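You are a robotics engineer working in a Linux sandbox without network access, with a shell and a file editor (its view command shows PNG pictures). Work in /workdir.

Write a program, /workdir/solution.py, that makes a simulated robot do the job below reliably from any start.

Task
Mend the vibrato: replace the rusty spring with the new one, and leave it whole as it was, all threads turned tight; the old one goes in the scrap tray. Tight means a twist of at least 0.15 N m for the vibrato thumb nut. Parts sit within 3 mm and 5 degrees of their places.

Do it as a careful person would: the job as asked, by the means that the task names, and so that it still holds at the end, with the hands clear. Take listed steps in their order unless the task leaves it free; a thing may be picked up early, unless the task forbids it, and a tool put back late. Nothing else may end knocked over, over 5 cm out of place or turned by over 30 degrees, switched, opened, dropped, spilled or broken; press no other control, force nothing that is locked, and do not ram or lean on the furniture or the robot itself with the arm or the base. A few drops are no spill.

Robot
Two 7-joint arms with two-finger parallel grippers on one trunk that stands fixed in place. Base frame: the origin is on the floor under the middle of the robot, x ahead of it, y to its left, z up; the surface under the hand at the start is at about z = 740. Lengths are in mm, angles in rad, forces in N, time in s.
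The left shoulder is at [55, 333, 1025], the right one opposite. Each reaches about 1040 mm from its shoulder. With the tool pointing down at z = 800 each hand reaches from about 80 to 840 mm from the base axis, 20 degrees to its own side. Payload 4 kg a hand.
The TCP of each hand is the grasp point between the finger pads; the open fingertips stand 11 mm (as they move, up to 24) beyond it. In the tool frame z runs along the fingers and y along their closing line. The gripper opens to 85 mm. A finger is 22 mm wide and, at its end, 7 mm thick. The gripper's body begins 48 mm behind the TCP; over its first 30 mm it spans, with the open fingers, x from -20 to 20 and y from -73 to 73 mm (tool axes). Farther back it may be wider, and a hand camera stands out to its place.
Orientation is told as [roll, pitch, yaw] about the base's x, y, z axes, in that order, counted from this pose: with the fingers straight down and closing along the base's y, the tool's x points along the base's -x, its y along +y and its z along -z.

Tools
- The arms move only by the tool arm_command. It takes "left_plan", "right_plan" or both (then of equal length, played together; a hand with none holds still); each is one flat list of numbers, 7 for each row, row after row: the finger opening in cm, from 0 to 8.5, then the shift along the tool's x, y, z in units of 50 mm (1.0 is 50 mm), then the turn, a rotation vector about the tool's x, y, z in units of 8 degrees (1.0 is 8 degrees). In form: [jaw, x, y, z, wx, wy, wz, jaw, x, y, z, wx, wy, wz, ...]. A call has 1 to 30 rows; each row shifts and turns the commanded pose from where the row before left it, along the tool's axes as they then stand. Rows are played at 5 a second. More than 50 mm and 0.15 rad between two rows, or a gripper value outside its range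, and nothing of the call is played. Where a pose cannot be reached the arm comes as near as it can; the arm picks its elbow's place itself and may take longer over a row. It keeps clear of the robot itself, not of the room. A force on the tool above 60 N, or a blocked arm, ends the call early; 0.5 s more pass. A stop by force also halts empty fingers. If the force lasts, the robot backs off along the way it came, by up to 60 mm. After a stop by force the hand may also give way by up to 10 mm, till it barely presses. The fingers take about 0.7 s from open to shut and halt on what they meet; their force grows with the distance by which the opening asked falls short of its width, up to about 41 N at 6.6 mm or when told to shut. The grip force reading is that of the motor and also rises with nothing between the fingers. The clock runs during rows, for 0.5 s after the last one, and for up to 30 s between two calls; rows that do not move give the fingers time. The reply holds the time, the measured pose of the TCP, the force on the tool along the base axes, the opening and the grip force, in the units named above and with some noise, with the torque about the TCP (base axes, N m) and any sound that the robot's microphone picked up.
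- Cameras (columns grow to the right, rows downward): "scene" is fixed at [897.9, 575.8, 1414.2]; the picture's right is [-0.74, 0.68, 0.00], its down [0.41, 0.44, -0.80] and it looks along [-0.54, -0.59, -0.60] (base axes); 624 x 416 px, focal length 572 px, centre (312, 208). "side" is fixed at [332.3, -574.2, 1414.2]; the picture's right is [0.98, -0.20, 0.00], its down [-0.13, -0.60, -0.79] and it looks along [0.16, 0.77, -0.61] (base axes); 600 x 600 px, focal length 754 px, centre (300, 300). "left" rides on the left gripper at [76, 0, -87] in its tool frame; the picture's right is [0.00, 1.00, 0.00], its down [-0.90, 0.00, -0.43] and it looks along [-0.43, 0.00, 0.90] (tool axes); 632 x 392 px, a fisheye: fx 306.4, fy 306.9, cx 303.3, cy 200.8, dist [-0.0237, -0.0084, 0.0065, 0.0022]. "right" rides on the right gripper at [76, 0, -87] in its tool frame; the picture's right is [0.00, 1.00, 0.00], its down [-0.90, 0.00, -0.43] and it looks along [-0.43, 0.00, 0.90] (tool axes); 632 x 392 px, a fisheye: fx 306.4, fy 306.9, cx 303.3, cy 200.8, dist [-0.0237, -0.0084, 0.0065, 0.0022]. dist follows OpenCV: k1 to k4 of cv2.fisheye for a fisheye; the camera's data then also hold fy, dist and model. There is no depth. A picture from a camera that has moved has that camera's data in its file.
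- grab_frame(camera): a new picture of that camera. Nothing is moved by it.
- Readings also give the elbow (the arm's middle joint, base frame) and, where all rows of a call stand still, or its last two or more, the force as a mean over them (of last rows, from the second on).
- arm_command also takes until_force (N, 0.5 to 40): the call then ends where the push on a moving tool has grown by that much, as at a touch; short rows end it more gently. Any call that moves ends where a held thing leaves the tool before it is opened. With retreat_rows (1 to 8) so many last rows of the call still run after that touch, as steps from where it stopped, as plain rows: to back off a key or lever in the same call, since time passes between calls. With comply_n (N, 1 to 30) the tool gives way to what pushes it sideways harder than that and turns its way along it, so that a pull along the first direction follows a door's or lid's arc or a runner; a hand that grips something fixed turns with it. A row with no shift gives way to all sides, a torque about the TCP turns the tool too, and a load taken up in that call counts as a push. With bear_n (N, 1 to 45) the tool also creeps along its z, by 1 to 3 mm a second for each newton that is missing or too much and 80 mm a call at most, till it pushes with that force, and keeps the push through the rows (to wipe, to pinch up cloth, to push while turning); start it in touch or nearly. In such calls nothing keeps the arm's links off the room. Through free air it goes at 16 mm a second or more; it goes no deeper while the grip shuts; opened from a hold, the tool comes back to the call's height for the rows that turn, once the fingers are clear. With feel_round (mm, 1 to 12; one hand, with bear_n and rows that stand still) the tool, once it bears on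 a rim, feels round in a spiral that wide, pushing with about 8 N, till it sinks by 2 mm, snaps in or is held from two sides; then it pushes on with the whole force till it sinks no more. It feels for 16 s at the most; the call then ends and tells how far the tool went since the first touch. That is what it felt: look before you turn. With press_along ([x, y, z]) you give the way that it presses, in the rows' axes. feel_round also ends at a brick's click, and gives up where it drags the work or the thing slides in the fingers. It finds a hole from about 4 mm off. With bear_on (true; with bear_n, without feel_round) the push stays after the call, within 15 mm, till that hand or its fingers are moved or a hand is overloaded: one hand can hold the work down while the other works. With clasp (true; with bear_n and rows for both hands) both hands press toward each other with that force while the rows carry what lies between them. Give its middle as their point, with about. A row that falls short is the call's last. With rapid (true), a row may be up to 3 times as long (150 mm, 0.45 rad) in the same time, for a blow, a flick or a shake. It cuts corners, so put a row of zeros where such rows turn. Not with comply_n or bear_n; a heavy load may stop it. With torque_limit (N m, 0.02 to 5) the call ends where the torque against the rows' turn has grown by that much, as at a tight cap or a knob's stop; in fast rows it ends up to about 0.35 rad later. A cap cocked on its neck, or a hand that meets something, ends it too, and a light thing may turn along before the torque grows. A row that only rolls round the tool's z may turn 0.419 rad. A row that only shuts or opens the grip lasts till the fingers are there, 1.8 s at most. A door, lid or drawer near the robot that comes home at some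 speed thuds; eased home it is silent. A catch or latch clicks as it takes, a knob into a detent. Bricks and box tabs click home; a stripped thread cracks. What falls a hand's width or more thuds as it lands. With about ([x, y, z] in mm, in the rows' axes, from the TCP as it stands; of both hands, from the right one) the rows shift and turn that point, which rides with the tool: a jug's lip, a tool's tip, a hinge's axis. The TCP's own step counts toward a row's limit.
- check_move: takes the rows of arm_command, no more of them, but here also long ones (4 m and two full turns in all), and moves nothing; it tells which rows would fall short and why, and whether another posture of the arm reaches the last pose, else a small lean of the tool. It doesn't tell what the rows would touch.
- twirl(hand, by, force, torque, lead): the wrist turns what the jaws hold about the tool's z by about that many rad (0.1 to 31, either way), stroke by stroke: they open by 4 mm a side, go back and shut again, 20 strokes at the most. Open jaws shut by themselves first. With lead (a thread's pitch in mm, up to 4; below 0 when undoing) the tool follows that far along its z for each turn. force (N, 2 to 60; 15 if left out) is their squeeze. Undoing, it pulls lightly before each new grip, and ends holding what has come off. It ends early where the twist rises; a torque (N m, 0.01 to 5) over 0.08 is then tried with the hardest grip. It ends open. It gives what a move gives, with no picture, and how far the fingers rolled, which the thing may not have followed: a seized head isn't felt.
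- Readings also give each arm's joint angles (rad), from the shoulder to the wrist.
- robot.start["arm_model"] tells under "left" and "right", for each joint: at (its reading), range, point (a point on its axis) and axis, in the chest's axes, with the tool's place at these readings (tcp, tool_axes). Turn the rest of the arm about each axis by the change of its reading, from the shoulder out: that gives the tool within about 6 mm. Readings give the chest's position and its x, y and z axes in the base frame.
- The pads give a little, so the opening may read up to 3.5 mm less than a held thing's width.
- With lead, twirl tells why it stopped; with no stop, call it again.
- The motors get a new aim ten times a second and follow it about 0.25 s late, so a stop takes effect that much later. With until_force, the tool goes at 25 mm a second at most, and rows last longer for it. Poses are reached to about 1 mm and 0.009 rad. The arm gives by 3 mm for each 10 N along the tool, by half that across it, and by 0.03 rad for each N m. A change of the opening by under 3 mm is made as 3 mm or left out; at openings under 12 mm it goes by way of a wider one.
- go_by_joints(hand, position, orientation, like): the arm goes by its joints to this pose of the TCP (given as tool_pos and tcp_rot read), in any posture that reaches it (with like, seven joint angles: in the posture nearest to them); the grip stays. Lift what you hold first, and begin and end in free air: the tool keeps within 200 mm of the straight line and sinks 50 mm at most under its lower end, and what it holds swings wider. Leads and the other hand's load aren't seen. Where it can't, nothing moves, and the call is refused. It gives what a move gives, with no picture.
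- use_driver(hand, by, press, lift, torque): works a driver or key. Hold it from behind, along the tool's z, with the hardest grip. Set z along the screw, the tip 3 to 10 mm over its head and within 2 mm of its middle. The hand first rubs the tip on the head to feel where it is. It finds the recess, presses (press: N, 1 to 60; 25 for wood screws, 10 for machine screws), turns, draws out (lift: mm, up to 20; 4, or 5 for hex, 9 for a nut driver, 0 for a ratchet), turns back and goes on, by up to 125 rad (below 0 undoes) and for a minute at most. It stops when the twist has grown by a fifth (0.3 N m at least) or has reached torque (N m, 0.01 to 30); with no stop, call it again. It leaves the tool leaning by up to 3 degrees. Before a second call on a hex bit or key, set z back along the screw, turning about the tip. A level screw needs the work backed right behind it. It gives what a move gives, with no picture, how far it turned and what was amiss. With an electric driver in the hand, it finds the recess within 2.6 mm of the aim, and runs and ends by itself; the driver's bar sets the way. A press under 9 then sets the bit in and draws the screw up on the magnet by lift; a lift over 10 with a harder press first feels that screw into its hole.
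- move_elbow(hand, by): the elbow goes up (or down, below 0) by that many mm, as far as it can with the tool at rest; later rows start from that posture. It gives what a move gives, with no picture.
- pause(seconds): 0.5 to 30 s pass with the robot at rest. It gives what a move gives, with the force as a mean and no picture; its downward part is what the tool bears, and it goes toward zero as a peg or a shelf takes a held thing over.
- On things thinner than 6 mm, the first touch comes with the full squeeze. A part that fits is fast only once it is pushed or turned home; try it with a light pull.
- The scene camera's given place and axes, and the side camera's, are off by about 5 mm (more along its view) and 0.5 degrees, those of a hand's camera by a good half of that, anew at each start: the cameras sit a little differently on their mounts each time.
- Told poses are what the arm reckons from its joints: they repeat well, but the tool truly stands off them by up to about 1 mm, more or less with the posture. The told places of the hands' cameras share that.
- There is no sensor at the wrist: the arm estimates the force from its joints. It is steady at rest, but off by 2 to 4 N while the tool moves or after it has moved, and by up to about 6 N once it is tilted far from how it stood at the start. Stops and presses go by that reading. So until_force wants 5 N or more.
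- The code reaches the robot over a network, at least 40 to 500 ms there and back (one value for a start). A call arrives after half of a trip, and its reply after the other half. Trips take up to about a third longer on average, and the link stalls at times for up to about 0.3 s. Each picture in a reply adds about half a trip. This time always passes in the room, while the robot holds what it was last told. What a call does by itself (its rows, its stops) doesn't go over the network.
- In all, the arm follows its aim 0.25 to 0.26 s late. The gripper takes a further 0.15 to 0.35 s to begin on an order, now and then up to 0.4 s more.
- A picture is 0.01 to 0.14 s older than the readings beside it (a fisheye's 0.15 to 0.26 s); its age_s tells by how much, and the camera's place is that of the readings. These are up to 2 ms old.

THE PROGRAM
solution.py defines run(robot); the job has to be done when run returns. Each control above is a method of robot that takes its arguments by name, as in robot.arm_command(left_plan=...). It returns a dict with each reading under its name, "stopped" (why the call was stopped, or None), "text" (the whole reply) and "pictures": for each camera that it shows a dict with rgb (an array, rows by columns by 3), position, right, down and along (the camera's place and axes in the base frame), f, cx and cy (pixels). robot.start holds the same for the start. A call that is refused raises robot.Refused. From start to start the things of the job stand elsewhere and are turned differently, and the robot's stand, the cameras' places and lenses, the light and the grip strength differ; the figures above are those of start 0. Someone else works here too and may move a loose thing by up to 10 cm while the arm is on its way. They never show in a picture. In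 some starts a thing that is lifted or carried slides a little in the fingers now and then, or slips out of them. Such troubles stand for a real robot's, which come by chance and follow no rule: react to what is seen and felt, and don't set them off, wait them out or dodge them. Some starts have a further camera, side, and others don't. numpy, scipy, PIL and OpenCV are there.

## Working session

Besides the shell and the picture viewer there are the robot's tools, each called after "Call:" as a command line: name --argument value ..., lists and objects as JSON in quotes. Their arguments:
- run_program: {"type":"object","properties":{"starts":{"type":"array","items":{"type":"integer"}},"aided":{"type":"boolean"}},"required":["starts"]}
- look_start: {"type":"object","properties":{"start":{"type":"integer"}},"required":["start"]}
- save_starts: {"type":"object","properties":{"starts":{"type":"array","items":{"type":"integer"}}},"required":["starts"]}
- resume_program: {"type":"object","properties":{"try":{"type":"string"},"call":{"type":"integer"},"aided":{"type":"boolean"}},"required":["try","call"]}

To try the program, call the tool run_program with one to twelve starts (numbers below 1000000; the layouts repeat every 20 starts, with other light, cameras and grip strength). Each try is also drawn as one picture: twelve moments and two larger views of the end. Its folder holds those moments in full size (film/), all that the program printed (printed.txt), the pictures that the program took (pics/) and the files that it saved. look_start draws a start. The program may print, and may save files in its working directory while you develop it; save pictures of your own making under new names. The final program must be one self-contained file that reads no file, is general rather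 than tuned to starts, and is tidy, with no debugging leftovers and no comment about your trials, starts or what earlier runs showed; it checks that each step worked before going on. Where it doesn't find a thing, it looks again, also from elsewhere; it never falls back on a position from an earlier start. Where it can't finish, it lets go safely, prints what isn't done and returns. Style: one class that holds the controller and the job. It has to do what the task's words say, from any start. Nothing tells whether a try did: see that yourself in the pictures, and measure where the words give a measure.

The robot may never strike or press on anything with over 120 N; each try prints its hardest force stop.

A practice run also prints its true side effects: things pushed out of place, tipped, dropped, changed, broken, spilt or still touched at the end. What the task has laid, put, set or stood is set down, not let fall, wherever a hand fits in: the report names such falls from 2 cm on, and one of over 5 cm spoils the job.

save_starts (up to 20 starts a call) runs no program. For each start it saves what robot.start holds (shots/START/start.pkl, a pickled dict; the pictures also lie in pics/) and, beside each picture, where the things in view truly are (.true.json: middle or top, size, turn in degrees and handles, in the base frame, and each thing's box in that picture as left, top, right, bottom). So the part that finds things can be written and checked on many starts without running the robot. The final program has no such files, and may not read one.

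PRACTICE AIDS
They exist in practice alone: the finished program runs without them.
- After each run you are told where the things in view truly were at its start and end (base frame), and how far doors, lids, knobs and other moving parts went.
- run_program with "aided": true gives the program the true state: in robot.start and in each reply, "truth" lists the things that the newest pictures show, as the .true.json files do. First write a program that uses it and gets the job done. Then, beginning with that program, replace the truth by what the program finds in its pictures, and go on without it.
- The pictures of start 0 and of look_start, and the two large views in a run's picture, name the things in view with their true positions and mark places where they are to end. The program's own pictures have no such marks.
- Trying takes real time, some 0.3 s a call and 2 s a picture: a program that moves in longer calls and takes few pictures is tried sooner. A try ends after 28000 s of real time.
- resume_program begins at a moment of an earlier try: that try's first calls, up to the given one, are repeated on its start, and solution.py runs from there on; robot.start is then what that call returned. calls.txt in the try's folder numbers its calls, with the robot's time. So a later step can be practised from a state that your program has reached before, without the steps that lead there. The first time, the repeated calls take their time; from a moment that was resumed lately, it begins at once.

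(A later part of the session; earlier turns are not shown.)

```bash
        return not (stopped or short)

    def check_still_held(self):
        if self.held and self.reading["right_grip_width"] < self.held.width - 3.5:
            name = self.held.name
            self.loose[name], self.held, self.nut_axis = self.held_pose(self.measured()), None, None
            self.reading.update(self.robot.pause(seconds=1.5))
            raise InterruptedError(f"the {name} slipped out of the fingers")

    def lower(self, goal, step=1.5, expected=None):
        """Sink until something is touched, and give the height of the touch, or None if the goal is reached.

        The force reading wanders, so a touch counts only where it was expected or when it is felt twice.
        """
        last = None
        for _ in range(8):
            if self.move(goal, step=step, until_force=TOUCH, loaded=True):
                return None
            height = self.measured()[Z]
            if (expected is not None and height < expected + 1.2) or (last is not None and last - height < 0.8):
                break
            last, step = height, 1.0
        return height

    def travel(self, goal, jaw=None):
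        """Bring the right hand to a pose: up, across at the lowest height that clears everything, and down."""
        start, goal = self.aim["right"], self.unwound(goal)
        jaw = self.jaw["right"] if jaw is None else jaw
        points = self.right_hand_points(max(jaw, self.jaw["right"]))
        way = goal - start
        count = 2 + int(np.linalg.norm(way[:2]) / 6 + np.abs(way[3:]).sum() / 0.06)
        step = 25.0 if self.held else 45.0
        if apart(start, goal) > 3 or np.abs(way[3:]).max() > 0.05:
            path, boxes = np.linspace(start, goal, count), self.obstacles()
            for height in np.arange(max(start[Z], goal[Z]), self.site[Z] + 310, 8.0):
                path[:, Z] = height
                if all(self.gap(to_base(pose, points) - (0, 0, 5), boxes) > 4 for pose in path):
                    break
            if path[0, Z] > start[Z] + 1:
                self.move_fully(path[0], step=step)
            if path[-1, Z] > goal[Z] + 1:
                self.move_fully(path[-1], jaw, step=step)
        self.move_fully(self.unwound(goal), jaw, step=step, wait=1)

    def move_fully(self, goal, jaw=None, hand="right", **options):
        if not self.move(goal, jaw, hand, **options):
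            raise InterruptedError(f"the {hand} hand did not get where it was sent")

    # ------------------------------------------------------ what stands where

    def on_stud(self, name):
        return raised(self.site, THINGS[name].level + THINGS[name].height / 2)

    def where(self, name):
        return self.on_stud(name) if name in self.stack else self.loose.get(name)

    def held_pose(self, hand):
        return shifted(hand, *self.held.offset, yaw=self.held.yaw, pitch=self.held.pitch)

    def right_hand_points(self, jaw):
        points = hand_points(jaw)
        if self.held:
            points = np.vstack([points, to_base(self.held_pose(np.zeros(6)), self.body(self.held.name))])
        return points

    @staticmethod
    def body(name):
        points = np.vstack(THINGS[name].pieces)[::2]
        spine = [(x, y, -3) for x in range(-20, 125, 8) for y in (-8, 8)] if name == HANDLE else [(0, 0, 0)]
        return np.vstack([points, spine])

    @staticmethod
    def boxes(pose, sizes):
        """Rows of x, y, yaw, half length, half width and top in the base frame."""
        return [(*to_base(pose, (x, y, 0))[:2], pose[YAW], a, b, pose[Z] + top) for x, y, a, b, top in sizes]

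    @staticmethod
    def distances(points, boxes):
        """Level distance from each point to each box, below zero inside it."""
        x, y, yaw, a, b, _ = np.transpose(boxes)
        dx, dy = points[:, :1] - x, points[:, 1:2] - y
        along = np.abs(dx * np.cos(yaw) + dy * np.sin(yaw)) - a
        across = np.abs(dy * np.cos(yaw) - dx * np.sin(yaw)) - b
        return np.hypot(np.maximum(along, 0), np.maximum(across, 0)) + np.minimum(np.maximum(along, across), 0)

    def floors(self, with_things=True):
        floors = [(0, 0, 0, 1e4, 1e4, self.site[Z] - BOARD_HEIGHT), self.board]
        if with_things:
            floors += self.boxes(self.site, VIBRATO_BOXES[:2])
            if TRAY in self.loose:
                floors += self.boxes(raised(self.loose[TRAY], -TRAY_RIM / 2), [(0, 0, 52, 40, TRAY_FLOOR)])
        return np.array(floors)

    def support(self, position, with_things=True):
        floors = self.floors(with_things)
        return floors[self.distances(position[None], floors)[0] < 0, 5].max()

    def obstacles(self, but=None, margin=0.0):
        boxes = [*self.floors(), *self.boxes(self.site, VIBRATO_BOXES[2:])]
        if self.rest is not None:
            boxes += self.boxes(self.rest, REST_BOXES)
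        for name in {*self.stack, *self.loose} - {but}:
            pose = self.where(name)
            if name == TRAY:
                boxes += self.boxes(raised(pose, -TRAY_RIM / 2), TRAY_WALLS)
                continue
            level = make_pose(pose[:3], pose[YAW])
            for piece in THINGS[name].pieces:
                points = to_own(level, to_base(pose, piece))
                low, high = points.min(axis=0), points.max(axis=0)
                half = (high - low)[:2] / 2 + (margin if name in self.loose else 0)
                boxes += self.boxes(level, [(*(low + high)[:2] / 2, *half, high[Z])])
        return np.array(boxes)

    @staticmethod
    def cells(points):
        index = np.round((points[:, :2] - GRID[0, 0]) / CELL).astype(int)
        return tuple(np.clip(index[:, ::-1], 0, np.subtract(GRID.shape[:2], 1)).T)

    def gap(self, points, boxes):
        """Least level distance from the points to whatever stands higher than they do."""
        to_boxes = np.where(points[:, 2:] < boxes[:, 5], self.distances(points, boxes), np.inf)
        height = points[:, Z] - self.site[Z] + BOARD_HEIGHT
        to_leaflet = np.where(height < 275, self.wall_distance[self.cells(points)] + height / 3, np.inf)
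        return min(to_boxes.min(), to_leaflet.min())

    # ------------------------------------------------------------- seeing

    def project(self, view, points, mount=None):
        mount = view.mount if mount is None else mount
        seen = ((points - view.eye) @ view.axes - mount[:3]) @ Rotation.from_rotvec(mount[3:]).as_matrix()
        radius = np.hypot(seen[..., 0], seen[..., 1]) + 1e-9
        angle = np.minimum(np.arctan2(radius, seen[..., 2]), 1.5)
        bent = angle * np.polyval([*view.bend[::-1], 1.0], angle ** 2) / radius
        return seen[..., :2] * bent[..., None] * view.focal + view.centre

    def covered(self, view, bodies, grow=0):
        """The pixels behind these convex bodies."""
        mask = np.zeros(view.light.shape, np.uint8)
        for points in bodies:
            edge = outline(points, np.zeros(6), view.eye)[0] if points[:, Z].max() < view.eye[Z] - 40 else points
            cv2.fillConvexPoly(mask, cv2.convexHull(np.round(self.project(view, edge)).astype(np.int32)), 1)
        return cv2.dilate(mask, np.ones((2 * grow + 1, 2 * grow + 1), np.uint8)) > 0

    def make_view(self, picture, hand="right"):
        red, green, blue = cv2.split(cv2.GaussianBlur(picture["rgb"].astype(np.float32), (0, 0), 0.7))
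        light = red + green + blue + 30
        view = SimpleNamespace(
            eye=np.array(picture["position"]), axes=np.column_stack([picture[k] for k in ("right", "down", "along")]),
            focal=np.array([picture["f"], picture["fy"]]), centre=np.array([picture["cx"], picture["cy"]]),
            bend=picture["dist"], mount=self.mount if hand == "right" else np.zeros(6), light=light)
        other = "left" if hand == "right" else "right"
        bodies = [to_base(self.measured(hand), finger_points(self.reading[hand + "_grip_width"], k)) for k in (-1, 1)]
        others = to_base(self.measured(other), hand_points(self.jaw[other]))
        others = others[(others - view.eye) @ view.axes[:, 2] > 20]
        rows, columns = np.indices(light.shape)
        view.hidden = (self.covered(view, bodies + ([others] if len(others) > 3 else []), grow=4)
                       | (np.hypot(columns - view.centre[0], rows - view.centre[1]) > 1.04 * view.focal[0]))

        warmth, redness = (red - blue) / light, (red - green) / light
        mat = ramp(warmth, -0.035, -0.07)
        table = ramp((green - (red + blue) / 2) / light, 0.018, 0.038) * ramp(redness, -0.005, -0.02)
        thing = (1 - mat) * (1 - table)
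        view.mat_light = np.median(light[mat > 0.9]) if (mat > 0.9).any() else np.median(light)
        view.features = {
            "warm": red - blue, "cool": blue - red, "bright": green, "dark": -green,
            "mat": 100 * mat, "table": 100 * table,
            "grey": 100 * thing * ramp(warmth, 0.11, 0.07),
            "brass": 100 * thing * ramp(redness, 0.10, 0.06) * ramp(light / view.mat_light, 0.8, 1.1),
            "rust": 100 * ramp(warmth, 0.06, 0.14) * ramp(light / view.mat_light, 1.5, 1.2)
                    * np.maximum(ramp(redness, 0.24, 0.2), ramp((green - blue) / light, 0.05, 0.08)),
            "red": 100 * ramp(redness, 0.16, 0.22)}
        for image in view.features.values():
            image[view.hidden] = np.nan
        return view

    def look(self):
        self.reading.update(self.robot.grab_frame(camera="right"))
        view = self.make_view(self.reading["pictures"]["right"])
        self.check_still_held()
        if self.board is not None and not self.held:
            self.map_ground(view)
        return view

    def plan_view(self, view, image, height, every=1):
        """The image as it falls on the level plane at this height."""
        grid = GRID[::every, ::every]
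        pixels = self.project(view, np.dstack([grid, np.full(grid.shape[:2], height)])).astype(np.float32)
        return cv2.remap(image, pixels[..., 0], pixels[..., 1], cv2.INTER_LINEAR, borderValue=np.nan)

    def map_ground(self, view):
        """Note where the mat is bare, and where the leaflet or something unseen may stand."""
        mat = self.plan_view(view, view.features["mat"], self.site[Z])
        table = self.plan_view(view, view.features["table"], self.site[Z] - BOARD_HEIGHT)
        steep = np.linalg.norm(GRID - view.eye[:2], axis=-1) < view.eye[Z] - self.site[Z]
        self.bare_mat = np.where(steep & np.isfinite(mat), mat > 50, self.bare_mat | (mat > 50) & ~self.low_ground)
        self.low_ground |= (mat > 50) | (table > 50)
        tall = ~self.low_ground & (GRID[..., X] > self.site[X])
        tall &= self.distances(GRID.reshape(-1, 2), [self.board]).reshape(tall.shape) > 0
        tall = cv2.morphologyEx(tall.astype(np.uint8), cv2.MORPH_OPEN, np.ones((49, 49), np.uint8))
        self.wall_distance = CELL * (cv2.distanceTransform(1 - tall, cv2.DIST_L2, 5)
                                     - cv2.distanceTransform(tall, cv2.DIST_L2, 5))

    def fit(self, model, pose, views, free, reaches=(8, 5, 3, 3), calibrate=False):
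        """Move a model until its outline lies on the pictures' edges. Gives the pose and the share of edges met."""
        free = list(free) + (list(range(6, 12)) if calibrate else [])
        spread = np.array([15, 15, 15, 0.4, 0.4, 0.4, 4, 4, 4, 0.01, 0.01, 0.01])[free]
        for reach in reaches:
            marks, in_sight = [], 0
            for view, (points, feature) in product(views, model):
                middle, behind, ahead = outline(points, pose, view.eye)
                pixels = self.project(view, to_base(pose, middle))
                along = self.project(view, to_base(pose, ahead)) - self.project(view, to_base(pose, behind))
                normals = along[:, ::-1] * (-1, 1) / (np.linalg.norm(along, axis=1, keepdims=True) + 1e-9)
                offsets, found, seen = edge_offsets(view.features[feature], pixels, normals, reach)
                near = view.focal[0] / np.linalg.norm(to_base(pose, points.mean(axis=0)) - view.eye)
                marks.append((view, middle[found], (pixels + normals * offsets[:, None])[found], normals[found], near))
                in_sight += seen.sum()
            if sum(len(mark[1]) for mark in marks) < 8:
                return pose, 0.0

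            def misses(change):
                moved = shifted(pose, *change[:6])
                return np.concatenate([((self.project(v, to_base(moved, p), v.mount + change[6:]) - e) * n).sum(axis=1)
                                       for v, p, e, n, _ in marks])

            change = np.zeros(12)
            miss = misses(change)
            slope = np.column_stack([(misses(1e-3 * np.eye(12)[i]) - miss) / 1e-3 for i in free])
            pull = np.r_[np.zeros(6), self.mount][free]
            for _ in range(6):
                weight = 1 / (1 + ((miss + slope @ change[free]) / (reach / 5)) ** 2)
                change[free] = -np.linalg.solve(slope.T @ (slope * weight[:, None]) + np.diag(spread ** -2.0),
                                                slope.T @ (miss * weight) + pull / spread ** 2)
            miss = misses(change)
            pose = shifted(pose, *change[:6])
            self.mount += change[6:]
        allowed = np.concatenate([np.full(len(mark[1]), max(0.9, 0.9 * mark[4])) for mark in marks])
        return pose, float((np.abs(miss) < allowed).sum() / max(in_sight, 20))

    # ------------------------------------------------- finding the vibrato

    def spot_vibrato(self, views):
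        """Rough pose: a block on the mat, with the bright plate toward one end. None if there is none."""
        level = TABLE_Z + BOARD_HEIGHT if self.site is None else self.site[Z]
        blue, shine = 0.0, 0.0
        for view in views:
            blue = blue + np.nan_to_num(self.plan_view(view, view.features["mat"], level + 30, 2) / 50 - 1)
            shine = shine + np.nan_to_num(self.plan_view(view, view.features["brass"], level + 36, 2) / 50 - 1)
        span = np.arange(-45, 46) * 2 * CELL
        around = np.stack(np.meshgrid(span, span), axis=-1).reshape(-1, 2)
        best = (0.9 * len(views), None)
        for yaw in np.radians(np.arange(0, 360, 3)):
            block, plate = self.distances(around, self.boxes(make_pose((0, 0, 0), yaw), VIBRATO_BOXES[:2])).T
            score = 0.0
            for image, high, low in ((blue, (block > 0) & (block < 24), (block < 0) & (block > -24)),
                                     (shine, plate < 0, (plate > 0) & (block < 0))):
                kernel = (high / high.sum() - low / low.sum()).reshape(len(span), -1).astype(np.float32)
                score = score + cv2.filter2D(image, -1, kernel, borderType=cv2.BORDER_CONSTANT)
            if score.max() > best[0]:
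                best = (score.max(), make_pose((*GRID[::2, ::2].reshape(-1, 2)[score.argmax()], level), yaw))
        return best[1]

    def find_vibrato(self):
        views = [self.make_view(self.reading["pictures"][hand], hand) for hand in ("left", "right")]
        self.left_hand_away()
        for position in (None, (420, -50, 1040), (420, 150, 1040), (420, -250, 1040)):
            if position:
                self.move(self.unwound(make_pose(position)), wait=1)
                views = [self.look()]
            for view in views:
                self.site = self.spot_vibrato([view])
                if self.site is not None:
                    return
        raise RuntimeError("the vibrato is nowhere to be seen")

    def survey(self):
        """Look at the vibrato from four sides, which also tells how the camera sits on the hand."""
        for _ in range(4):
            views = []
            sides = [(-20, -20, 1), (15, -25, 0), (10, 0, 3), (0, 0, 2)]
            hands = [self.unwound(shifted(self.site, x, y, 150, yaw=-k * QUARTER + 2 * QUARTER)) for x, y, k in sides]
            for hand in sorted(hands, key=lambda pose: -pose[YAW]):
                self.move(hand, 85, wait=1)
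                views.append(self.look())
            rough = self.spot_vibrato(views)
            if rough is None:
                rough = self.spot_vibrato(views[-1:])
            if rough is not None:
                self.mount[:] = 0
                self.site, share = self.fit(VIBRATO + NUT_IN_PLACE, rough, views, (X, Y, Z, YAW),
                                            (12, 8, 5, 3, 3), calibrate=True)
                if share > 0.7:
                    return views
        raise RuntimeError("the vibrato could not be measured")

    def measure_nut_top(self, first_try=3.0):
        """Touch the top of the nut with the fingertips and give its height."""
        nominal = raised(self.site, THINGS[NUT].level + THINGS[NUT].height + finger_reach(12))
        nominal[YAW] = self.aim["right"][YAW]
        self.move_fully(raised(nominal, 25), 12, wait=1)
        self.move(raised(nominal, first_try), step=4, until_force=10)
        height = self.lower(raised(nominal, -14), step=1.0)
        self.move_fully(raised(nominal, 40))
        if height is None:
            raise InterruptedError("the nut is not where it was seen")
        return height - finger_reach(self.reading["right_grip_width"])

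    def take_stock(self):
        """Measure the vibrato and the board, and make sure that the new spring and the tray are there."""
        views = self.survey()
        level = self.measure_nut_top(first_try=12.0) - THINGS[NUT].level - THINGS[NUT].height
        self.mount[:3] += (0, 0, level - self.site[Z]) @ views[0].axes
        self.site[Z] = level
        self.site, _ = self.fit(VIBRATO + NUT_IN_PLACE, self.site, views, (X, Y, YAW), (3, 3), calibrate=True)
        self.move(self.unwound(shifted(self.site, -110, 0, 190)), 85, wait=1)
        views.append(self.look())

        mat = np.any([self.plan_view(view, view.features["mat"], level) > 50 for view in views], axis=0)
        mat = cv2.morphologyEx(mat.astype(np.uint8), cv2.MORPH_OPEN, np.ones((5, 5), np.uint8))
        _, labels, stats, _ = cv2.connectedComponentsWithStats(mat)
        mat = GRID[labels == 1 + stats[1:, cv2.CC_STAT_AREA].argmax()]
        centre, size, angle = cv2.minAreaRect(mat.astype(np.float32))
        self.board = (*centre, np.radians(angle), size[0] / 2 + 4, size[1] / 2 + 4, level)
        for view in views:
            self.map_ground(view)
        for name in (TRAY, NEW):
            seen = [found for view in views[-2:] for found in self.detect(name, view)]
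            self.loose[name] = max(seen, key=lambda found: found[1])[0] if seen else self.find(name)

    def check_vibrato(self):
        """Measure the vibrato again, from where the hand is, and keep the rest under its handle."""
        for attempt in range(4):
            view = self.look()
            for start in (self.site, None):
                start = self.spot_vibrato([view]) if start is None else start
                if start is None:
                    continue
                site, share = self.fit(VIBRATO, start, [view], (X, Y, YAW))
                if share > 0.6:
                    site[YAW] = self.site[YAW] + wrap(site[YAW] - self.site[YAW])
                    moved, self.site = apart(site, self.site), site
                    if self.rest is not None and apart(shifted(site, 130), shifted(self.rest, 130)) > 5:
                        self.set_rest()
                    return moved
            self.travel(shifted(self.site, 0, 0, 150 + 15 * attempt))
        raise RuntimeError("the vibrato is no longer to be seen")

    # ------------------------------------------------ finding loose things

    def model(self, name, view):
        """The thing's pieces, with a feature made for it in this view: its colour, less all that only looks like it."""
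        image = view.features[THINGS[name].colour].copy()
        if THINGS[name].colour == "grey":
            fixed = [to_base(self.site, slab(x, y, a - 3, b, 1, (top - 14, top))) for x, y, a, b, top in VIBRATO_BOXES[2:]]
            brass = [to_base(self.site, VIBRATO[0][0])]
            for other in {*self.stack, *self.loose} - {name, TRAY}:
                bodies = [to_base(self.where(other), piece) for piece in THINGS[other].pieces]
                (brass if other == HANDLE else fixed if other in self.stack else []).extend(bodies)
            image[self.covered(view, brass, grow=3) & (view.light > 1.75 * view.mat_light)] = 0
            image[self.covered(view, fixed, grow=1)] = np.nan
        if name in (OLD, NEW):
            disc = cv2.getStructuringElement(cv2.MORPH_ELLIPSE, (7, 7))
            filled = cv2.morphologyEx(np.nan_to_num(image), cv2.MORPH_CLOSE, disc)
            image = np.where(np.isnan(image), np.nan, filled)
        view.features[name] = image
        return [(piece, name) for piece in THINGS[name].pieces]

    def resting(self, name, seen, view, yaw, pitch):
        """The pose of a thing that rests on something and whose middle lies on the ray to the seen point."""
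        half = THINGS[name].width / 2 if pitch else THINGS[name].height / 2
        for floor in np.unique(self.floors(name != TRAY)[:, 5])[::-1]:
            position = view.eye + (seen - view.eye) * (floor + half - view.eye[Z]) / (seen[Z] - view.eye[Z])
            if self.support(position, name != TRAY) >= floor:
                break
        return make_pose(position, yaw, pitch)

    def detect(self, name, view):
        """All that may be this thing in the view, as (pose, share of its outline that is met), the best first."""
        thing, model = THINGS[name], self.model(name, view)
        height = self.site[Z] + thing.height / 2
        mask = (self.plan_view(view, view.features[name], height) > 50).astype(np.uint8)
        mask = cv2.morphologyEx(mask, cv2.MORPH_OPEN, np.ones((3, 3), np.uint8))
        near_ground = cv2.dilate(self.low_ground.astype(np.uint8), np.ones((21, 21), np.uint8)) > 0
        area = {HANDLE: 2900, TRAY: 9300}.get(name) or np.pi * thing.width ** 2 / 4
        found = []
        for contour in cv2.findContours(mask, cv2.RETR_EXTERNAL, cv2.CHAIN_APPROX_NONE)[0]:
            points = GRID[contour[:, 0, 1], contour[:, 0, 0]].astype(np.float32)
            centre, size, angle = cv2.minAreaRect(points)
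            seen = np.array([*centre, height])
            cell = self.cells(seen[None])
            on_board = self.distances(seen[None], [self.board])[0, 0] < 20
            if not 0.3 * area < cv2.contourArea(points) < 5 * area or self.wall_distance[cell][0] < 0:
                continue
            if not (on_board or near_ground[cell][0]):
                continue
            yaw = np.radians(angle) + (QUARTER if size[1] > size[0] else 0)
            if name == HANDLE:
                starts = [shifted(self.resting(name, seen, view, yaw + turn, 0), -48) for turn in (0, np.pi)]
            elif name == TRAY:
                starts = [self.resting(name, seen, view, yaw + turn, 0) for turn in (0, QUARTER)]
            else:
                starts = [self.resting(name, seen, view, 0, 0)]
                if name != CAP:
                    starts += [self.resting(name, seen, view, k * np.pi / 6, QUARTER) for k in range(6)]
            fits = [self.fit_resting(name, model, start, view, (14, 8, 5, 3, 3)) for start in starts]
            pose, share = max(fits, key=lambda fit: fit[1] - 0.08 * abs(fit[0][PITCH]))
            taken = any(apart(pose, self.loose[other]) < 8 for other in self.loose.keys() - {name, TRAY})
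            if share > 0.4 and (name == TRAY or not taken):
                found.append((pose, share))
        return sorted(found, key=lambda fit: -fit[1])

    def fit_resting(self, name, model, pose, view, reaches=(8, 5, 3, 3)):
        """Fit a thing that keeps its height and its lean."""
        level = make_pose(pose[:3], pose[YAW])
        leaning = [(to_base(make_pose((0, 0, 0), 0, pose[PITCH]), points), feature) for points, feature in model]
        turns = name in (HANDLE, TRAY) or abs(np.sin(pose[PITCH])) > 0.1
        level, share = self.fit(leaning, level, [view], (X, Y, YAW) if turns else (X, Y), reaches)
        return make_pose(level[:3], level[YAW], pose[PITCH]), share

    def look_at(self, spot, yaw, height):
        """Bring the camera over a spot, as far as the arm reaches, and take a picture."""
        for turn, back in product((0, QUARTER, -QUARTER, np.pi), (0, 30, 60, 100, 150)):
            hand = shifted(make_pose((*spot[:2], self.site[Z] + height), yaw + turn), 30)
            toward = self.shoulder[:2] - hand[:2]
            hand[:2] += back * toward / np.linalg.norm(toward)
            if self.reachable(hand) and self.gap(to_base(hand, hand_points(60)), self.obstacles()) > 8:
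                self.travel(hand, None if self.held else 60)
                break
        return self.look()

    def find(self, name):
        """Look for a loose thing: where it was seen last, from several sides, and then all over the table."""
        last = self.loose.get(name, self.site)
        yaw = last[YAW] if name == HANDLE else self.aim["right"][YAW]
        middle = shifted(last, THINGS[name].grip)
        lookouts = [(middle, yaw, 125), (middle, yaw + QUARTER, 190), (middle, yaw - QUARTER, 190)]
        lookouts += [(shifted(self.site, x, y), self.site[YAW] + turn, 200)
                     for turn in (0, QUARTER, -QUARTER) for x, y in ((-150, 60), (-150, -140), (30, -140), (60, 90), (-330, 0))]
        mistaken = []
        for spot, yaw, height in lookouts:
            for closer in range(3):
                view = self.look_at(spot, yaw, height)
                found = [(pose, share) for pose, share in self.detect(name, view)
                         if all(apart(pose, other) > 10 for other in mistaken)]
                if not found:
                    break
                pose, share = max(found, key=lambda fit: fit[1] - apart(fit[0], spot) / 600)
                overhead = closer > 0 or height < 150 and apart(shifted(pose, THINGS[name].grip), spot) < 40
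                if overhead and share > 0.55:
                    self.loose[name] = self.which_side_up(pose, view) if name == NUT else pose
                    return self.loose[name]
                if overhead and closer > 0:
                    mistaken.append(pose)
                spot, yaw, height = shifted(pose, THINGS[name].grip), pose[YAW] if name == HANDLE else yaw, 125
        raise RuntimeError(f"the {name} is nowhere to be seen")

    def which_side_up(self, pose, view):
        """A standing nut that shows its hole is upside down."""
        if pose[PITCH] == 0:
            hole, face = (np.round(self.project(view, to_base(pose, slab(0, 0, r, r, r, (6,))))).astype(int)
                          for r in (1.5, 7))
            hole, face = (np.median(view.light[np.clip(p[:, 1], 0, len(view.light) - 1), p[:, 0]]) for p in (hole, face))
            if hole < 0.7 * face:
                return make_pose(pose[:3], pose[YAW], np.pi)
        return pose

    # ------------------------------------------------- picking and placing

    def grasp_pose(self, name, pose, yaw, tilt, room):
        """The hand's pose for a grasp whose lowest finger corner stays within this much under the part's middle."""
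        sine, cosine = abs(np.sin(tilt)), np.cos(tilt)
        depth = np.clip((room - 11 * sine) / cosine, min(1, room), 4)
        aside = max(0.0, 11 - (room - depth * cosine) / sine) * np.sign(tilt) if sine > 0.05 else 0.0
        at = make_pose(to_base(pose, (THINGS[name].grip, 0, 0)), yaw, tilt)
        return shifted(at, -aside, 0, finger_reach(THINGS[name].width) - depth)

    def ways_to_hold(self, name, pose):
        """Yaws of the hand that suit the part as it lies, each with the part's pitch and yaw as the hand sees them."""
        if name == HANDLE:
            return [(pose[YAW], pose[PITCH], 0.0), (pose[YAW] + np.pi, -pose[PITCH], np.pi)]
        if abs(np.sin(pose[PITCH])) < 0.1:
            return [(self.site[YAW] + k * np.pi / 12, pose[PITCH], 0.0) for k in range(24)]
        ways = [(pose[YAW] + turn, wrap(pose[PITCH] * np.cos(turn), np.pi), 0.0) for turn in (0, np.pi)]
        ways = [(yaw, abs(pitch) if abs(pitch) > 1.2 else pitch, 0.0) for yaw, pitch, _ in ways]
        if name == NUT and self.nut_axis is not None:
            ways = [(yaw, pitch * np.sign(self.nut_axis @ (np.cos(yaw), np.sin(yaw), 0)), 0.0) for yaw, pitch, _ in ways]
        return ways + [(pose[YAW] + turn, pose[PITCH], -turn) for turn in (QUARTER, -QUARTER)]

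    def plan_grasp(self, name, pose):
        """The grasp with room for the fingers that leaves the part most nearly upright in the hand."""
        thing, boxes = THINGS[name], self.obstacles(but=name)
        middle = to_base(pose, (thing.grip, 0, 0))
        room = middle[Z] - max(self.support(middle), middle[Z] - max(thing.width, thing.height) / 2) - 1
        if abs(np.sin(pose[PITCH])) < 0.5:
            room = min(room, thing.height / 2 - 1)
        plans = []
        for yaw, pitch, turn in self.ways_to_hold(name, pose):
            crosswise = abs(np.sin(turn)) > 0.5
            width = thing.height if crosswise else thing.width
            tilts = {0.0} if turn else {0.0, np.clip(pitch, -0.4, MAX_TILT), 0.4}
            for tilt, depth, spare in product(tilts, {room, min(room, 1), min(room, 3 - thing.height / 4)}, (14, 8)):
                hand = self.grasp_pose(name, pose, yaw, tilt, depth if name != HANDLE else room)
                if not self.reachable(hand):
                    continue
                gap = min(self.gap(to_base(raised(hand, lift), hand_points(width + spare)), boxes) for lift in (0, 20))
                lean = 0.0 if name == OLD and not tilt else abs(wrap(pitch - tilt)) + abs(turn)
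                cost = (12 * lean + 4 * (lean > 0.05) - min(gap, 6) + (room - depth) / 4 + (14 - spare) / 3
                        + 0.6 * abs(self.unwound(hand)[YAW] - self.aim["right"][YAW]))
                if gap > 1 and (abs(np.sin(pitch)) < 0.5 or depth > 0):
                    plans.append(SimpleNamespace(cost=cost, hand=hand, jaw=width + spare, width=width,
                                                 yaw=turn, pitch=wrap(pitch - tilt)))
        for plan in sorted(plans, key=lambda plan: plan.cost)[:12]:
            if plan.hand[PITCH] == 0 or self.arm_can_reach(plan.hand):
                return plan
        raise RuntimeError(f"there is no room to grasp the {name}")

    def arm_can_reach(self, goal):
        start, goal = self.aim["right"], self.unwound(goal)
        over = make_pose((*goal[:2], max(start[Z], goal[Z] + 80)), goal[YAW], goal[PITCH])
        rows = self.rows(start, over, self.jaw["right"], 45)
        if len(rows) > 25:
            way = over - start
            frames = [start + way * i / 25 for i in range(26)]
            rows = [[self.jaw["right"] / 10, *((b - a)[:3] @ axes(a) @ TOOL_AXES / 50),
                     *(Rotation.from_matrix((axes(a) @ TOOL_AXES).T @ axes(b) @ TOOL_AXES).as_rotvec() / np.radians(8))]
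                    for a, b in zip(frames, frames[1:])]
        rows += self.rows(over, goal, self.jaw["right"], 45)[:5]
        reply = self.robot.check_move(right_plan=[float(value) for row in rows for value in row])
        return "short" not in reply["text"]

    def close_on(self, name, pose, width=None, yaw=0.0, pitch=0.0):
        """Shut the fingers on a part that is believed to have this pose. Tells whether they found it."""
        width = THINGS[name].width if width is None else width
        self.move(jaw=width - 8, loaded=True)
        if abs(self.reading["right_grip_width"] - width) > 2.5:
            self.move(jaw=width + 16, loaded=True)
            return False
        offset = to_own(self.measured(), pose[:3]) * (1, 0, 1)
        self.held = SimpleNamespace(name=name, width=width, offset=offset, yaw=yaw, pitch=pitch)
        self.loose.pop(name, None)
        return True

    def let_go(self):
        name, pose = self.held.name, self.held_pose(self.measured())
        jaw, self.held = self.held.width + 13, None
        self.move(jaw=jaw, loaded=True, wait=1)
        return name, pose

    def pick_up(self, name):
        """One try at a loose part: find it, look again from close by, grasp it and lift it."""
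        pose = self.find(name)
        plan = self.plan_grasp(name, pose)
        self.travel(raised(plan.hand, THINGS[name].height / 2 + 22), plan.jaw)
        view = self.look()
        near, share = self.fit_resting(name, self.model(name, view), pose, view)
        if share < 0.45 or apart(near, pose) > 5:
            raise InterruptedError(f"the {name} is not where it was a moment ago")
        hand = self.unwound(plan.hand)
        hand[:2] += (shifted(near, THINGS[name].grip) - shifted(pose, THINGS[name].grip))[:2]
        hand[YAW] += wrap(near[YAW] - pose[YAW])
        self.move_fully(raised(hand, THINGS[name].height / 2 + 10))
        touch = self.lower(hand, step=2.5, expected=hand[Z] + 0.5)
        if (touch is not None and touch > hand[Z] + 3) or not self.close_on(name, near, plan.width, plan.yaw, plan.pitch):
            self.move(raised(self.aim["right"], 40))
            raise InterruptedError(f"the fingers missed the {name}")
        self.move_fully(raised(self.aim["right"], 12), step=6)

    def fetch(self, name):
        """Take a loose part so that it sits upright in the hand, standing it up first if need be."""
        for _ in range(6):
            self.pick_up(name)
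            if name == OLD or (abs(self.held.pitch) < 0.12 and not self.held.yaw):
                return
            self.park()
        raise RuntimeError(f"the {name} would not stand up")

    def free_spot(self, held):
        """A pose of the hand at which this part rests on bare mat, as nearly upright as the wrist allows."""
        goal = 0.0 if abs(held.pitch) < 1.2 else np.copysign(QUARTER, held.pitch)
        tilt = 0.0 if abs(held.pitch) < 0.12 or held.yaw else np.clip(goal - held.pitch, -MAX_TILT, MAX_TILT)
        part = to_base(make_pose(held.offset, held.yaw, held.pitch), self.body(held.name))
        fingers = hand_points(held.width + 14)
        room = CELL * cv2.distanceTransform(self.bare_mat.astype(np.uint8), cv2.DIST_L2, 5)
        spots = GRID[::4, ::4][room[::4, ::4] > 22]
        boxes, here = self.obstacles(but=held.name, margin=22), self.aim["right"]
        options = []
        for yaw in self.site[YAW] + QUARTER * np.arange(4):
            level = make_pose((0, 0, 0), yaw, tilt)
            lowest = min(to_base(level, part)[:, Z].min(), to_base(level, fingers)[:, Z].min())
            shift = to_base(level, held.offset + (THINGS[held.name].grip * np.cos(held.yaw), 0, 0))
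            spin = abs(self.unwound(make_pose(here[:3], yaw, tilt))[YAW] - here[YAW])
            spin += 2 * abs(wrap(yaw + held.yaw - self.site[YAW])) if held.name == HANDLE else 0
            options += [(apart(spot, here) + 40 * spin, make_pose((*(spot - shift[:2]), self.site[Z] - lowest), yaw, tilt))
                        for spot in spots]
        asked = 0
        for _, hand in sorted(options, key=lambda option: option[0]):
            if room[self.cells(to_base(hand, part))].min() < 10 or not self.reachable(raised(hand, 90)):
                continue
            if self.gap(to_base(raised(hand, 1.5), np.vstack([fingers, part])), boxes) < 7:
                continue
            if not tilt:
                return hand
            asked += 1
            if asked % 15 == 1 and self.arm_can_reach(hand):
                return hand
        raise RuntimeError(f"there is no free place for the {held.name}")

    def set_down(self, hand):
        """Lower the held part until it touches, near this pose of the hand, and let go."""
        self.travel(raised(hand, 12))
        hand = self.unwound(hand)
        touch = self.lower(raised(hand, -18), step=2, expected=hand[Z] + 0.5)
        if touch is None or touch > hand[Z] + 9:
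            self.move(raised(hand, 40))
            self.bare_mat[np.linalg.norm(GRID - hand[:2], axis=-1) < 30] = False
            raise InterruptedError("there is something in the way")
        name, self.loose[name] = self.let_go()
        self.nut_axis = axes(self.loose[name])[:, 2] if name == NUT and abs(self.loose[name][PITCH]) > 1.2 else None
        self.move_fully(raised(self.aim["right"], 35))

    def park(self):
        self.set_down(self.free_spot(self.held))

    def scrap(self):
        """Set the rusty spring down in the middle of the tray."""
        tray = self.find(TRAY)
        part = to_base(self.held_pose(np.zeros(6)), self.body(OLD))
        hands = []
        for yaw in tray[YAW] + QUARTER * np.arange(4):
            level = make_pose((0, 0, 0), yaw, self.aim["right"][PITCH])
            hand = make_pose(tray[:3] - to_base(level, self.held.offset), yaw, level[PITCH])
            hand[Z] = tray[Z] - TRAY_RIM / 2 + TRAY_FLOOR - to_base(level, part)[:, Z].min()
            gap = self.gap(to_base(raised(hand, 1), hand_points(38)), self.obstacles())
            if self.reachable(raised(hand, 40)):
                hands.append((min(gap, 8) - abs(self.unwound(hand)[YAW] - self.aim["right"][YAW]), hand))
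        if not hands:
            raise RuntimeError("the tray is out of reach")
        hand = max(hands, key=lambda option: option[0])[1]
        self.travel(raised(hand, TRAY_RIM + 5))
        view = self.look()
        near, share = self.fit_resting(TRAY, self.model(TRAY, view), tray, view)
        if share < 0.45 or apart(near, tray) > 6:
            raise InterruptedError("the tray is not where it was a moment ago")
        self.set_down(hand)
        self.check_scrapped()

    def check_scrapped(self):
        tray, spring = self.find(TRAY), None
        view = self.look()
        for pose, _ in self.detect(OLD, view):
            if (np.abs(to_own(tray, pose[:3]))[:2] < (45, 33)).all():
                spring = self.loose[OLD] = pose
        if spring is None and (np.abs(to_own(tray, self.find(OLD)[:3]))[:2] > (45, 33)).any():
            raise InterruptedError("the rusty spring is not in the tray")

    # ------------------------------------------------------- the left hand

    def left_hand_away(self):
        if self.rest is not None:
            self.move(raised(self.aim["left"], -8), hand="left")
            self.move(self.aim["left"] + np.r_[axes(self.rest) @ (45, 0, 0), 0, 0, 0], hand="left")
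            self.move(self.aim["left"] + np.r_[axes(self.rest) @ (40, 0, 120), 0, 0, 0], hand="left")
            self.rest = None
        elif self.site is None:
            self.move(make_pose(LEFT_STANDBY, self.aim["left"][YAW]), 0, hand="left")
            self.reading.update(self.robot.go_by_joints(hand="left", position=list(LEFT_STANDBY),
                                                        orientation=[0, 0, QUARTER], like=LEFT_POSTURE))
            self.aim["left"] = self.measured("left")

    def set_rest(self):
        """Bring the shut left fingers just under the tail of the handle."""
        self.left_hand_away()
        rest = shifted(shifted(self.site, 137, 0, THINGS[HANDLE].level - 1.5, pitch=REST_PITCH), 11, 0, 10)
        rest[YAW] = self.aim["left"][YAW] + wrap(rest[YAW] - self.aim["left"][YAW])
        for back, up in ((70, 110), (40, -10), (0, -10)):
            self.move_fully(rest + np.r_[axes(self.site) @ (back, 0, up), 0, 0, 0], 0, hand="left")
        self.rest = self.site.copy()
        self.move(rest, hand="left", step=2.5, wait=1)

    # ------------------------------------------------------ work at the stud

    def hand_for(self, name, yaw=None):
        """The hand's pose when it grasps a part on the stud."""
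        yaw = self.site[YAW] if yaw is None else yaw
        return self.unwound(self.grasp_pose(name, self.on_stud(name), yaw, 0.0, THINGS[name].height / 2 - 1))

    def stroke_yaw(self, sense):
        """The yaw over the stud from which the wrist can make a whole stroke in this sense."""
        hand = make_pose(self.site[:3], self.aim["right"][YAW])
        return hand[YAW] - sense * STROKE / 2 - self.wrist_angle(hand)

    def hover_over_stud(self, hand_pose, jaw=None):
        """Hover over the pose that hand_pose() gives until the vibrato is seen to stand still."""
        for _ in range(5):
            hand = hand_pose()
            lowest = to_base(hand, self.right_hand_points(self.jaw["right"] if jaw is None else jaw))[:, Z].min()
            self.travel(raised(hand, self.site[Z] + STUD_TOP + 14 - lowest), jaw)
            if self.check_vibrato() < 2.5:
                return self.unwound(hand_pose())
        raise RuntimeError("the vibrato does not stand still")

    def take_off(self, name):
        hand = self.hover_over_stud(lambda: self.hand_for(name), THINGS[name].width + 14)
        touch = self.lower(hand, step=4, expected=hand[Z] + 0.5)
        if (touch is not None and touch > hand[Z] + 3) or not self.close_on(name, self.on_stud(name)):
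            self.move(raised(hand, 50))
            self.loose[name] = self.on_stud(name)
            self.stack.remove(name)
            raise InterruptedError(f"the {name} is not on the stud")
        self.stack.remove(name)
        self.lift_off_stud(hand)

    def lift_off_stud(self, hand):
        try:
            clear = STUD_TOP + 7 - THINGS[self.held.name].level
            self.move_fully(raised(hand, clear), step=4)
        except InterruptedError:
            for name in self.loose:
                if name != TRAY and apart(self.loose[name], self.site) < 4:
                    self.stack.append(name)
            self.loose = {name: pose for name, pose in self.loose.items() if name not in self.stack}
            raise

    def nut_is_free(self, hand):
        """Pull lightly: a nut that is still on its thread does not follow."""
        before = self.measured()[Z]
        self.move(raised(hand, 2.5), wait=2, loaded=True)
        if self.measured()[Z] - before > 1.4:
            for _ in range(2):
                if self.move(raised(hand, 9), step=1.5, until_force=TOUCH, loaded=True):
                    return True
        self.move(hand, loaded=True)
        return False

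    def turn_nut(self, hand, sense):
        """One stroke with the nut in the fingers, following its thread. Gives the hand's new pose."""
        end = hand + (0, 0, sense * PITCH_OF_THREAD * STROKE / (2 * np.pi), sense * STROKE, 0, 0)
        self.move_fully(end, loaded=True)
        return end

    def grasp_nut_anew(self, hand, sense):
        """Let go, turn back by a stroke and grasp again. Gives the hand's new pose."""
        self.let_go()
        hand = hand - (0, 0, 0, sense * STROKE, 0, 0)
        self.move_fully(hand)
        if not self.close_on(NUT, raised(hand, 4 - finger_reach(THINGS[NUT].width))):
            raise InterruptedError("the nut is not between the fingers")
        return hand

    def unscrew(self):
        hand = self.hover_over_stud(lambda: self.hand_for(NUT, self.stroke_yaw(1)), THINGS[NUT].width + 14)
        hand = raised(hand, min(self.thread_strokes * 0.75, 6))
        self.lower(hand, step=4, expected=hand[Z] + 0.5)
        if not self.close_on(NUT, raised(hand, 4 - finger_reach(THINGS[NUT].width))):
            self.move(raised(hand, 50))
            self.loose[NUT] = self.on_stud(NUT)
            self.stack.remove(NUT)
            raise InterruptedError("the nut is not on the stud")
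        for _ in range(16):
            hand = self.turn_nut(hand, 1)
            self.thread_strokes += 1
            if self.nut_is_free(hand):
                self.stack.remove(NUT)
                return
            hand = self.grasp_nut_anew(hand, 1)
        raise RuntimeError("the nut does not come off")

    def check_grasp(self):
        """Look at the part in the fingers; set it down again if it has slid or sits off the middle."""
        name, view = self.held.name, self.look()
        pose = self.held_pose(self.measured())
        seen, share = self.fit_resting(name, self.model(name, view), pose, view, (10, 6, 3, 3))
        slide = to_own(pose, seen[:3])[X]
        if share > 0.5 and (abs(slide) > 1.5 or abs(self.held.offset[X] + THINGS[name].grip + slide) > 2):
            self.park()
            raise InterruptedError(f"the {name} has slid in the fingers")

    def seat_pose(self, yaw):
        """The hand's pose when the part that it holds is home on the stud."""
        home = self.on_stud(self.held.name)
        home[YAW] = yaw
        return shifted(home, *-self.held.offset)

    def put_on(self):
        """Slip the held part over the stud, feeling round for the hole if it does not sink."""
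        self.check_grasp()
        home = self.hover_over_stud(lambda: self.seat_pose(self.site[YAW]))
        entry = STUD_TOP - THINGS[self.held.name].level + 3
        for x, y in ((0, 0), (1.3, 0), (-1.3, 0), (0, 1.3), (0, -1.3)):
            hand = shifted(home, x, y)
            self.move_fully(raised(hand, entry), step=4)
            touch = self.lower(raised(hand, -4), expected=hand[Z])
            if touch is None or touch < hand[Z] + 1.8:
                self.stack.append(self.let_go()[0])
                self.move_fully(raised(hand, entry + 8))
                return
            if touch < hand[Z] + entry - 8:
                entry = min(entry, touch - hand[Z] + 3)
        self.lift_off_stud(home)
        self.park()
        raise InterruptedError("the part would not go home")

    def start_nut(self):
        """Set the nut on the stud and turn it until it has taken the thread. Gives the hand's pose."""
        self.check_grasp()
        home = self.hover_over_stud(lambda: self.seat_pose(self.stroke_yaw(-1)))
        entry = STUD_TOP - THINGS[NUT].level
        for x, y in ((0, 0), (0, 0), (1.2, 0), (-1.2, 0)):
            hand = shifted(home, x, y)
            self.move_fully(raised(hand, entry + 5), step=4)
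            touch = self.lower(raised(hand, entry - 6), step=1.0, expected=hand[Z] + entry - 1)
            if touch is None:
                break
            hand[Z] = touch - 1
            hand = self.turn_nut(hand, -1)
            if not self.nut_is_free(hand):
                self.stack.append(NUT)
                return hand
        self.move_fully(raised(self.aim["right"], 12))
        self.park()
        raise InterruptedError("the nut would not take the thread")

    def screw_on(self):
        hand = self.start_nut()
        hand[:2] = self.site[:2]
        for _ in range(self.thread_strokes - 5):
            hand = self.turn_nut(self.grasp_nut_anew(hand, -1), -1)
        self.let_go()
        self.move(raised(hand, 30))

    def tighten(self):
        """Turn the nut until the twist is reached and it turns no further, then make sure that it is down."""
        hand = self.hover_over_stud(lambda: self.hand_for(NUT, self.stroke_yaw(-1)), THINGS[NUT].width + 12)
        self.lower(raised(hand, 1.5), step=4)
        for _ in range(8):
            self.reading.update(self.robot.twirl(hand="right", by=12.0, force=20, lead=PITCH_OF_THREAD, torque=TWIST))
            self.aim["right"], self.jaw["right"] = self.measured(), self.reading["right_grip_width"]
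            tight = "torque asked for" in (self.reading["stopped"] or "")
            if tight and abs(self.reading["fingers rolled"]) < 0.15:
                break
        else:
            raise RuntimeError("the nut does not come tight")
        self.move_fully(make_pose(raised(self.aim["right"], 30)[:3], self.aim["right"][YAW]))
        proud = self.measure_nut_top() - self.site[Z] - THINGS[NUT].level - THINGS[NUT].height
        if proud > 2:
            raise RuntimeError(f"the nut is tight but stands {proud:.0f} mm too high")

    # ------------------------------------------------------------- the job

    def keep_place_for_handle(self):
        """The handle needs the longest place, so its place is chosen before anything is laid down."""
        offset = to_own(self.hand_for(HANDLE), self.on_stud(HANDLE)[:3])
        held = SimpleNamespace(name=HANDLE, width=THINGS[HANDLE].width, offset=offset, yaw=0.0, pitch=0.0)
        self.lane = shifted(self.free_spot(held), *offset)

    def get_hold_of(self, name):
        if self.held:
            return
        if name not in self.stack:
            self.fetch(name)
        elif name == NUT:
            self.unscrew()
        else:
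            self.take_off(name)

    def bring(self, name, deliver):
        self.get_hold_of(name)
        deliver()

    def insist(self, step, *arguments):
        """Take a step, and take it again whenever something comes between."""
        for _ in range(8):
            try:
                return step(*arguments)
            except InterruptedError as trouble:
                print(f"Trying again: {trouble}.")
        raise RuntimeError("too many tries went wrong")

    def prepare(self):
        self.take_stock()
        self.hover_over_stud(lambda: self.hand_for(NUT), 36)
        self.set_rest()

    def withdraw(self):
        """Put down whatever is still held and take both hands clear."""
        try:
            if self.held and self.held.name not in self.stack:
                self.insist(lambda: self.held and self.park())
        except RuntimeError as trouble:
            print(f"Could not lay the part aside: {trouble}.")
        if self.held:
            self.let_go()
        if self.site is not None:
            self.move(raised(self.aim["right"], max(0, self.site[Z] + 170 - self.aim["right"][Z])))
            self.left_hand_away()

    def run(self):
        steps = [("find the vibrato", self.find_vibrato),
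                 ("take stock and support the handle", self.prepare),
                 ("take off the thumb nut", self.bring, NUT, self.park),
                 ("take off the handle", self.bring, HANDLE, self.park),
                 ("take off the spring cap", self.bring, CAP, self.park),
                 ("put the rusty spring in the scrap tray", self.bring, OLD, self.scrap),
                 ("put on the new spring", self.bring, NEW, self.put_on),
                 ("put the spring cap back", self.bring, CAP, self.put_on),
                 ("put the handle back", self.bring, HANDLE, self.put_on),
                 ("screw the thumb nut on", self.bring, NUT, self.screw_on),
                 ("tighten the thumb nut", self.tighten)]
        try:
            while steps:
                self.insist(*steps[0][1:])
                steps.pop(0)
            print("The vibrato is mended.")
        except (RuntimeError, self.robot.Refused) as trouble:
            print(f"Stopped: {trouble}. Not done: {'; '.join(step[0] for step in steps)}.")
        self.withdraw()


def run(robot):
    VibratoMender(robot).run()
E
cat > dev/offline.py <<'E'
import sys,pickle,glob,time,numpy as np,cv2
sys.path.insert(0,'/workdir/dev')
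import sol
from sol import *
np.set_printoptions(precision=2,suppress=True,linewidth=170)
class R: pass
def mender(start=0):
    r=R(); r.start=pickle.load(open(f'/workdir/shots/{start%20}/start.pkl','rb')); return VibratoMender(r)
def loadview(m,f):
    o=pickle.load(open(f,'rb')); m.reading.update(o['read']); m.jaw={h:m.reading[h+'_grip_width'] for h in('left','right')}; m.aim={h:m.measured(h) for h in m.aim}
    v=m.make_view(o['pic']); v.rgb=o['pic']['rgb']; v.T={t['name']:t for t in o.get('truth') or []}; return v
def draw(m,v,items,s=2,feature=None):
    im=v.rgb.copy() if feature is None else np.dstack([np.nan_to_num(v.features[feature]*2.5,nan=c) for c in(0,0,90)]).astype(np.uint8)
    im[v.hidden]=im[v.hidden]*.6+np.array([0,0,90])*.4
    im=cv2.resize(im,None,fx=s,fy=s,interpolation=cv2.INTER_CUBIC)
    for pieces,pose in items:
        for p in pieces:
            for u in m.project(v,to_base(pose,outline(p,pose,v.eye)[0])): cv2.circle(im,(int((u[0]+.5)*s),int((u[1]+.5)*s)),1,(255,0,255),-1)
    return im
def mont(ims,cols,f='/tmp/a.png'):
    h=max(i.shape[0] for i in ims);w=max(i.shape[1] for i in ims); M=np.zeros((h*((len(ims)+cols-1)//cols),w*cols,3),np.uint8)
    for k,i in enumerate(ims): M[k//cols*h:k//cols*h+i.shape[0],k%cols*w:k%cols*w+i.shape[1]]=i if i.ndim==3 else i[...,None]
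    cv2.imwrite(f,M[...,::-1])
E
cat > /tmp/q.py <<'E'
sys=__import__('sys'); sys.path.insert(0,'/workdir/dev')
from offline import *
import json
for s in range(20):
    m=mender(s); T={t['name']:t for f in glob.glob(f'shots/{s}/pics/*.true.json') for t in json.load(open(f))['things']}
    t=time.time(); out=[]
    for h in('left','right'):
        p=m.spot_vibrato([m.make_view(m.reading['pictures'][h],h)]); out.append(None if p is None else np.r_[p[:2]-T['vibrato thumb nut']['centre'][:2],np.degrees(p[3])])
    print(s,out,round(time.time()-t,1))
E
python /tmp/q.py
```

```text
0 [array([ 0., -3., 90.]), array([ 0., -3., 90.])] 1.3
1 [array([ 6., -1., 90.]), array([ 2.,  3., 90.])] 1.4
2 [array([ 4., -3., 90.]), array([ 0.,  5., 90.])] 1.6
3 [array([ 2.,  7., 90.]), array([-2., 11., 90.])] 1.7
4 [array([ 4.,  3., 90.]), array([ 4., -5., 90.])] 1.6
5 [array([-2., -1., 90.]), array([ 2., -1., 90.])] 1.6
6 [array([ 2., -1., 90.]), array([-2., -1., 90.])] 1.6
7 [array([-4.,  1., 90.]), array([ 0., -3., 90.])] 1.6
8 [array([ 0.,  3., 90.]), array([ 4., -1., 90.])] 1.6
9 [array([ 0., -3., 90.]), array([ 0., -3., 90.])] 1.5
10 [array([-2.,  1., 90.]), array([-2.,  5., 90.])] 1.5
11 [array([-4.,  7., 90.]), array([ 0., -1., 90.])] 1.5
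12 [array([-4.,  3., 90.]), array([-4.,  3., 90.])] 1.5
13 [array([ 4.,  1., 90.]), array([-4.,  1., 90.])] 1.5
14 [array([ 2., -1., 90.]), array([-2., -5., 90.])] 1.5
15 [array([ 2.,  1., 90.]), array([-2., -3., 90.])] 1.5
16 [array([ 2., -1., 90.]), array([ 2., -1., 90.])] 1.5
17 [array([ 2.,  3., 90.]), array([ 6., -1., 90.])] 1.5
18 [array([ 2.,  3., 90.]), array([ 2., -1., 90.])] 1.5
19 [array([ 4., -1., 90.]), array([-4., -5., 90.])] 1.5
```

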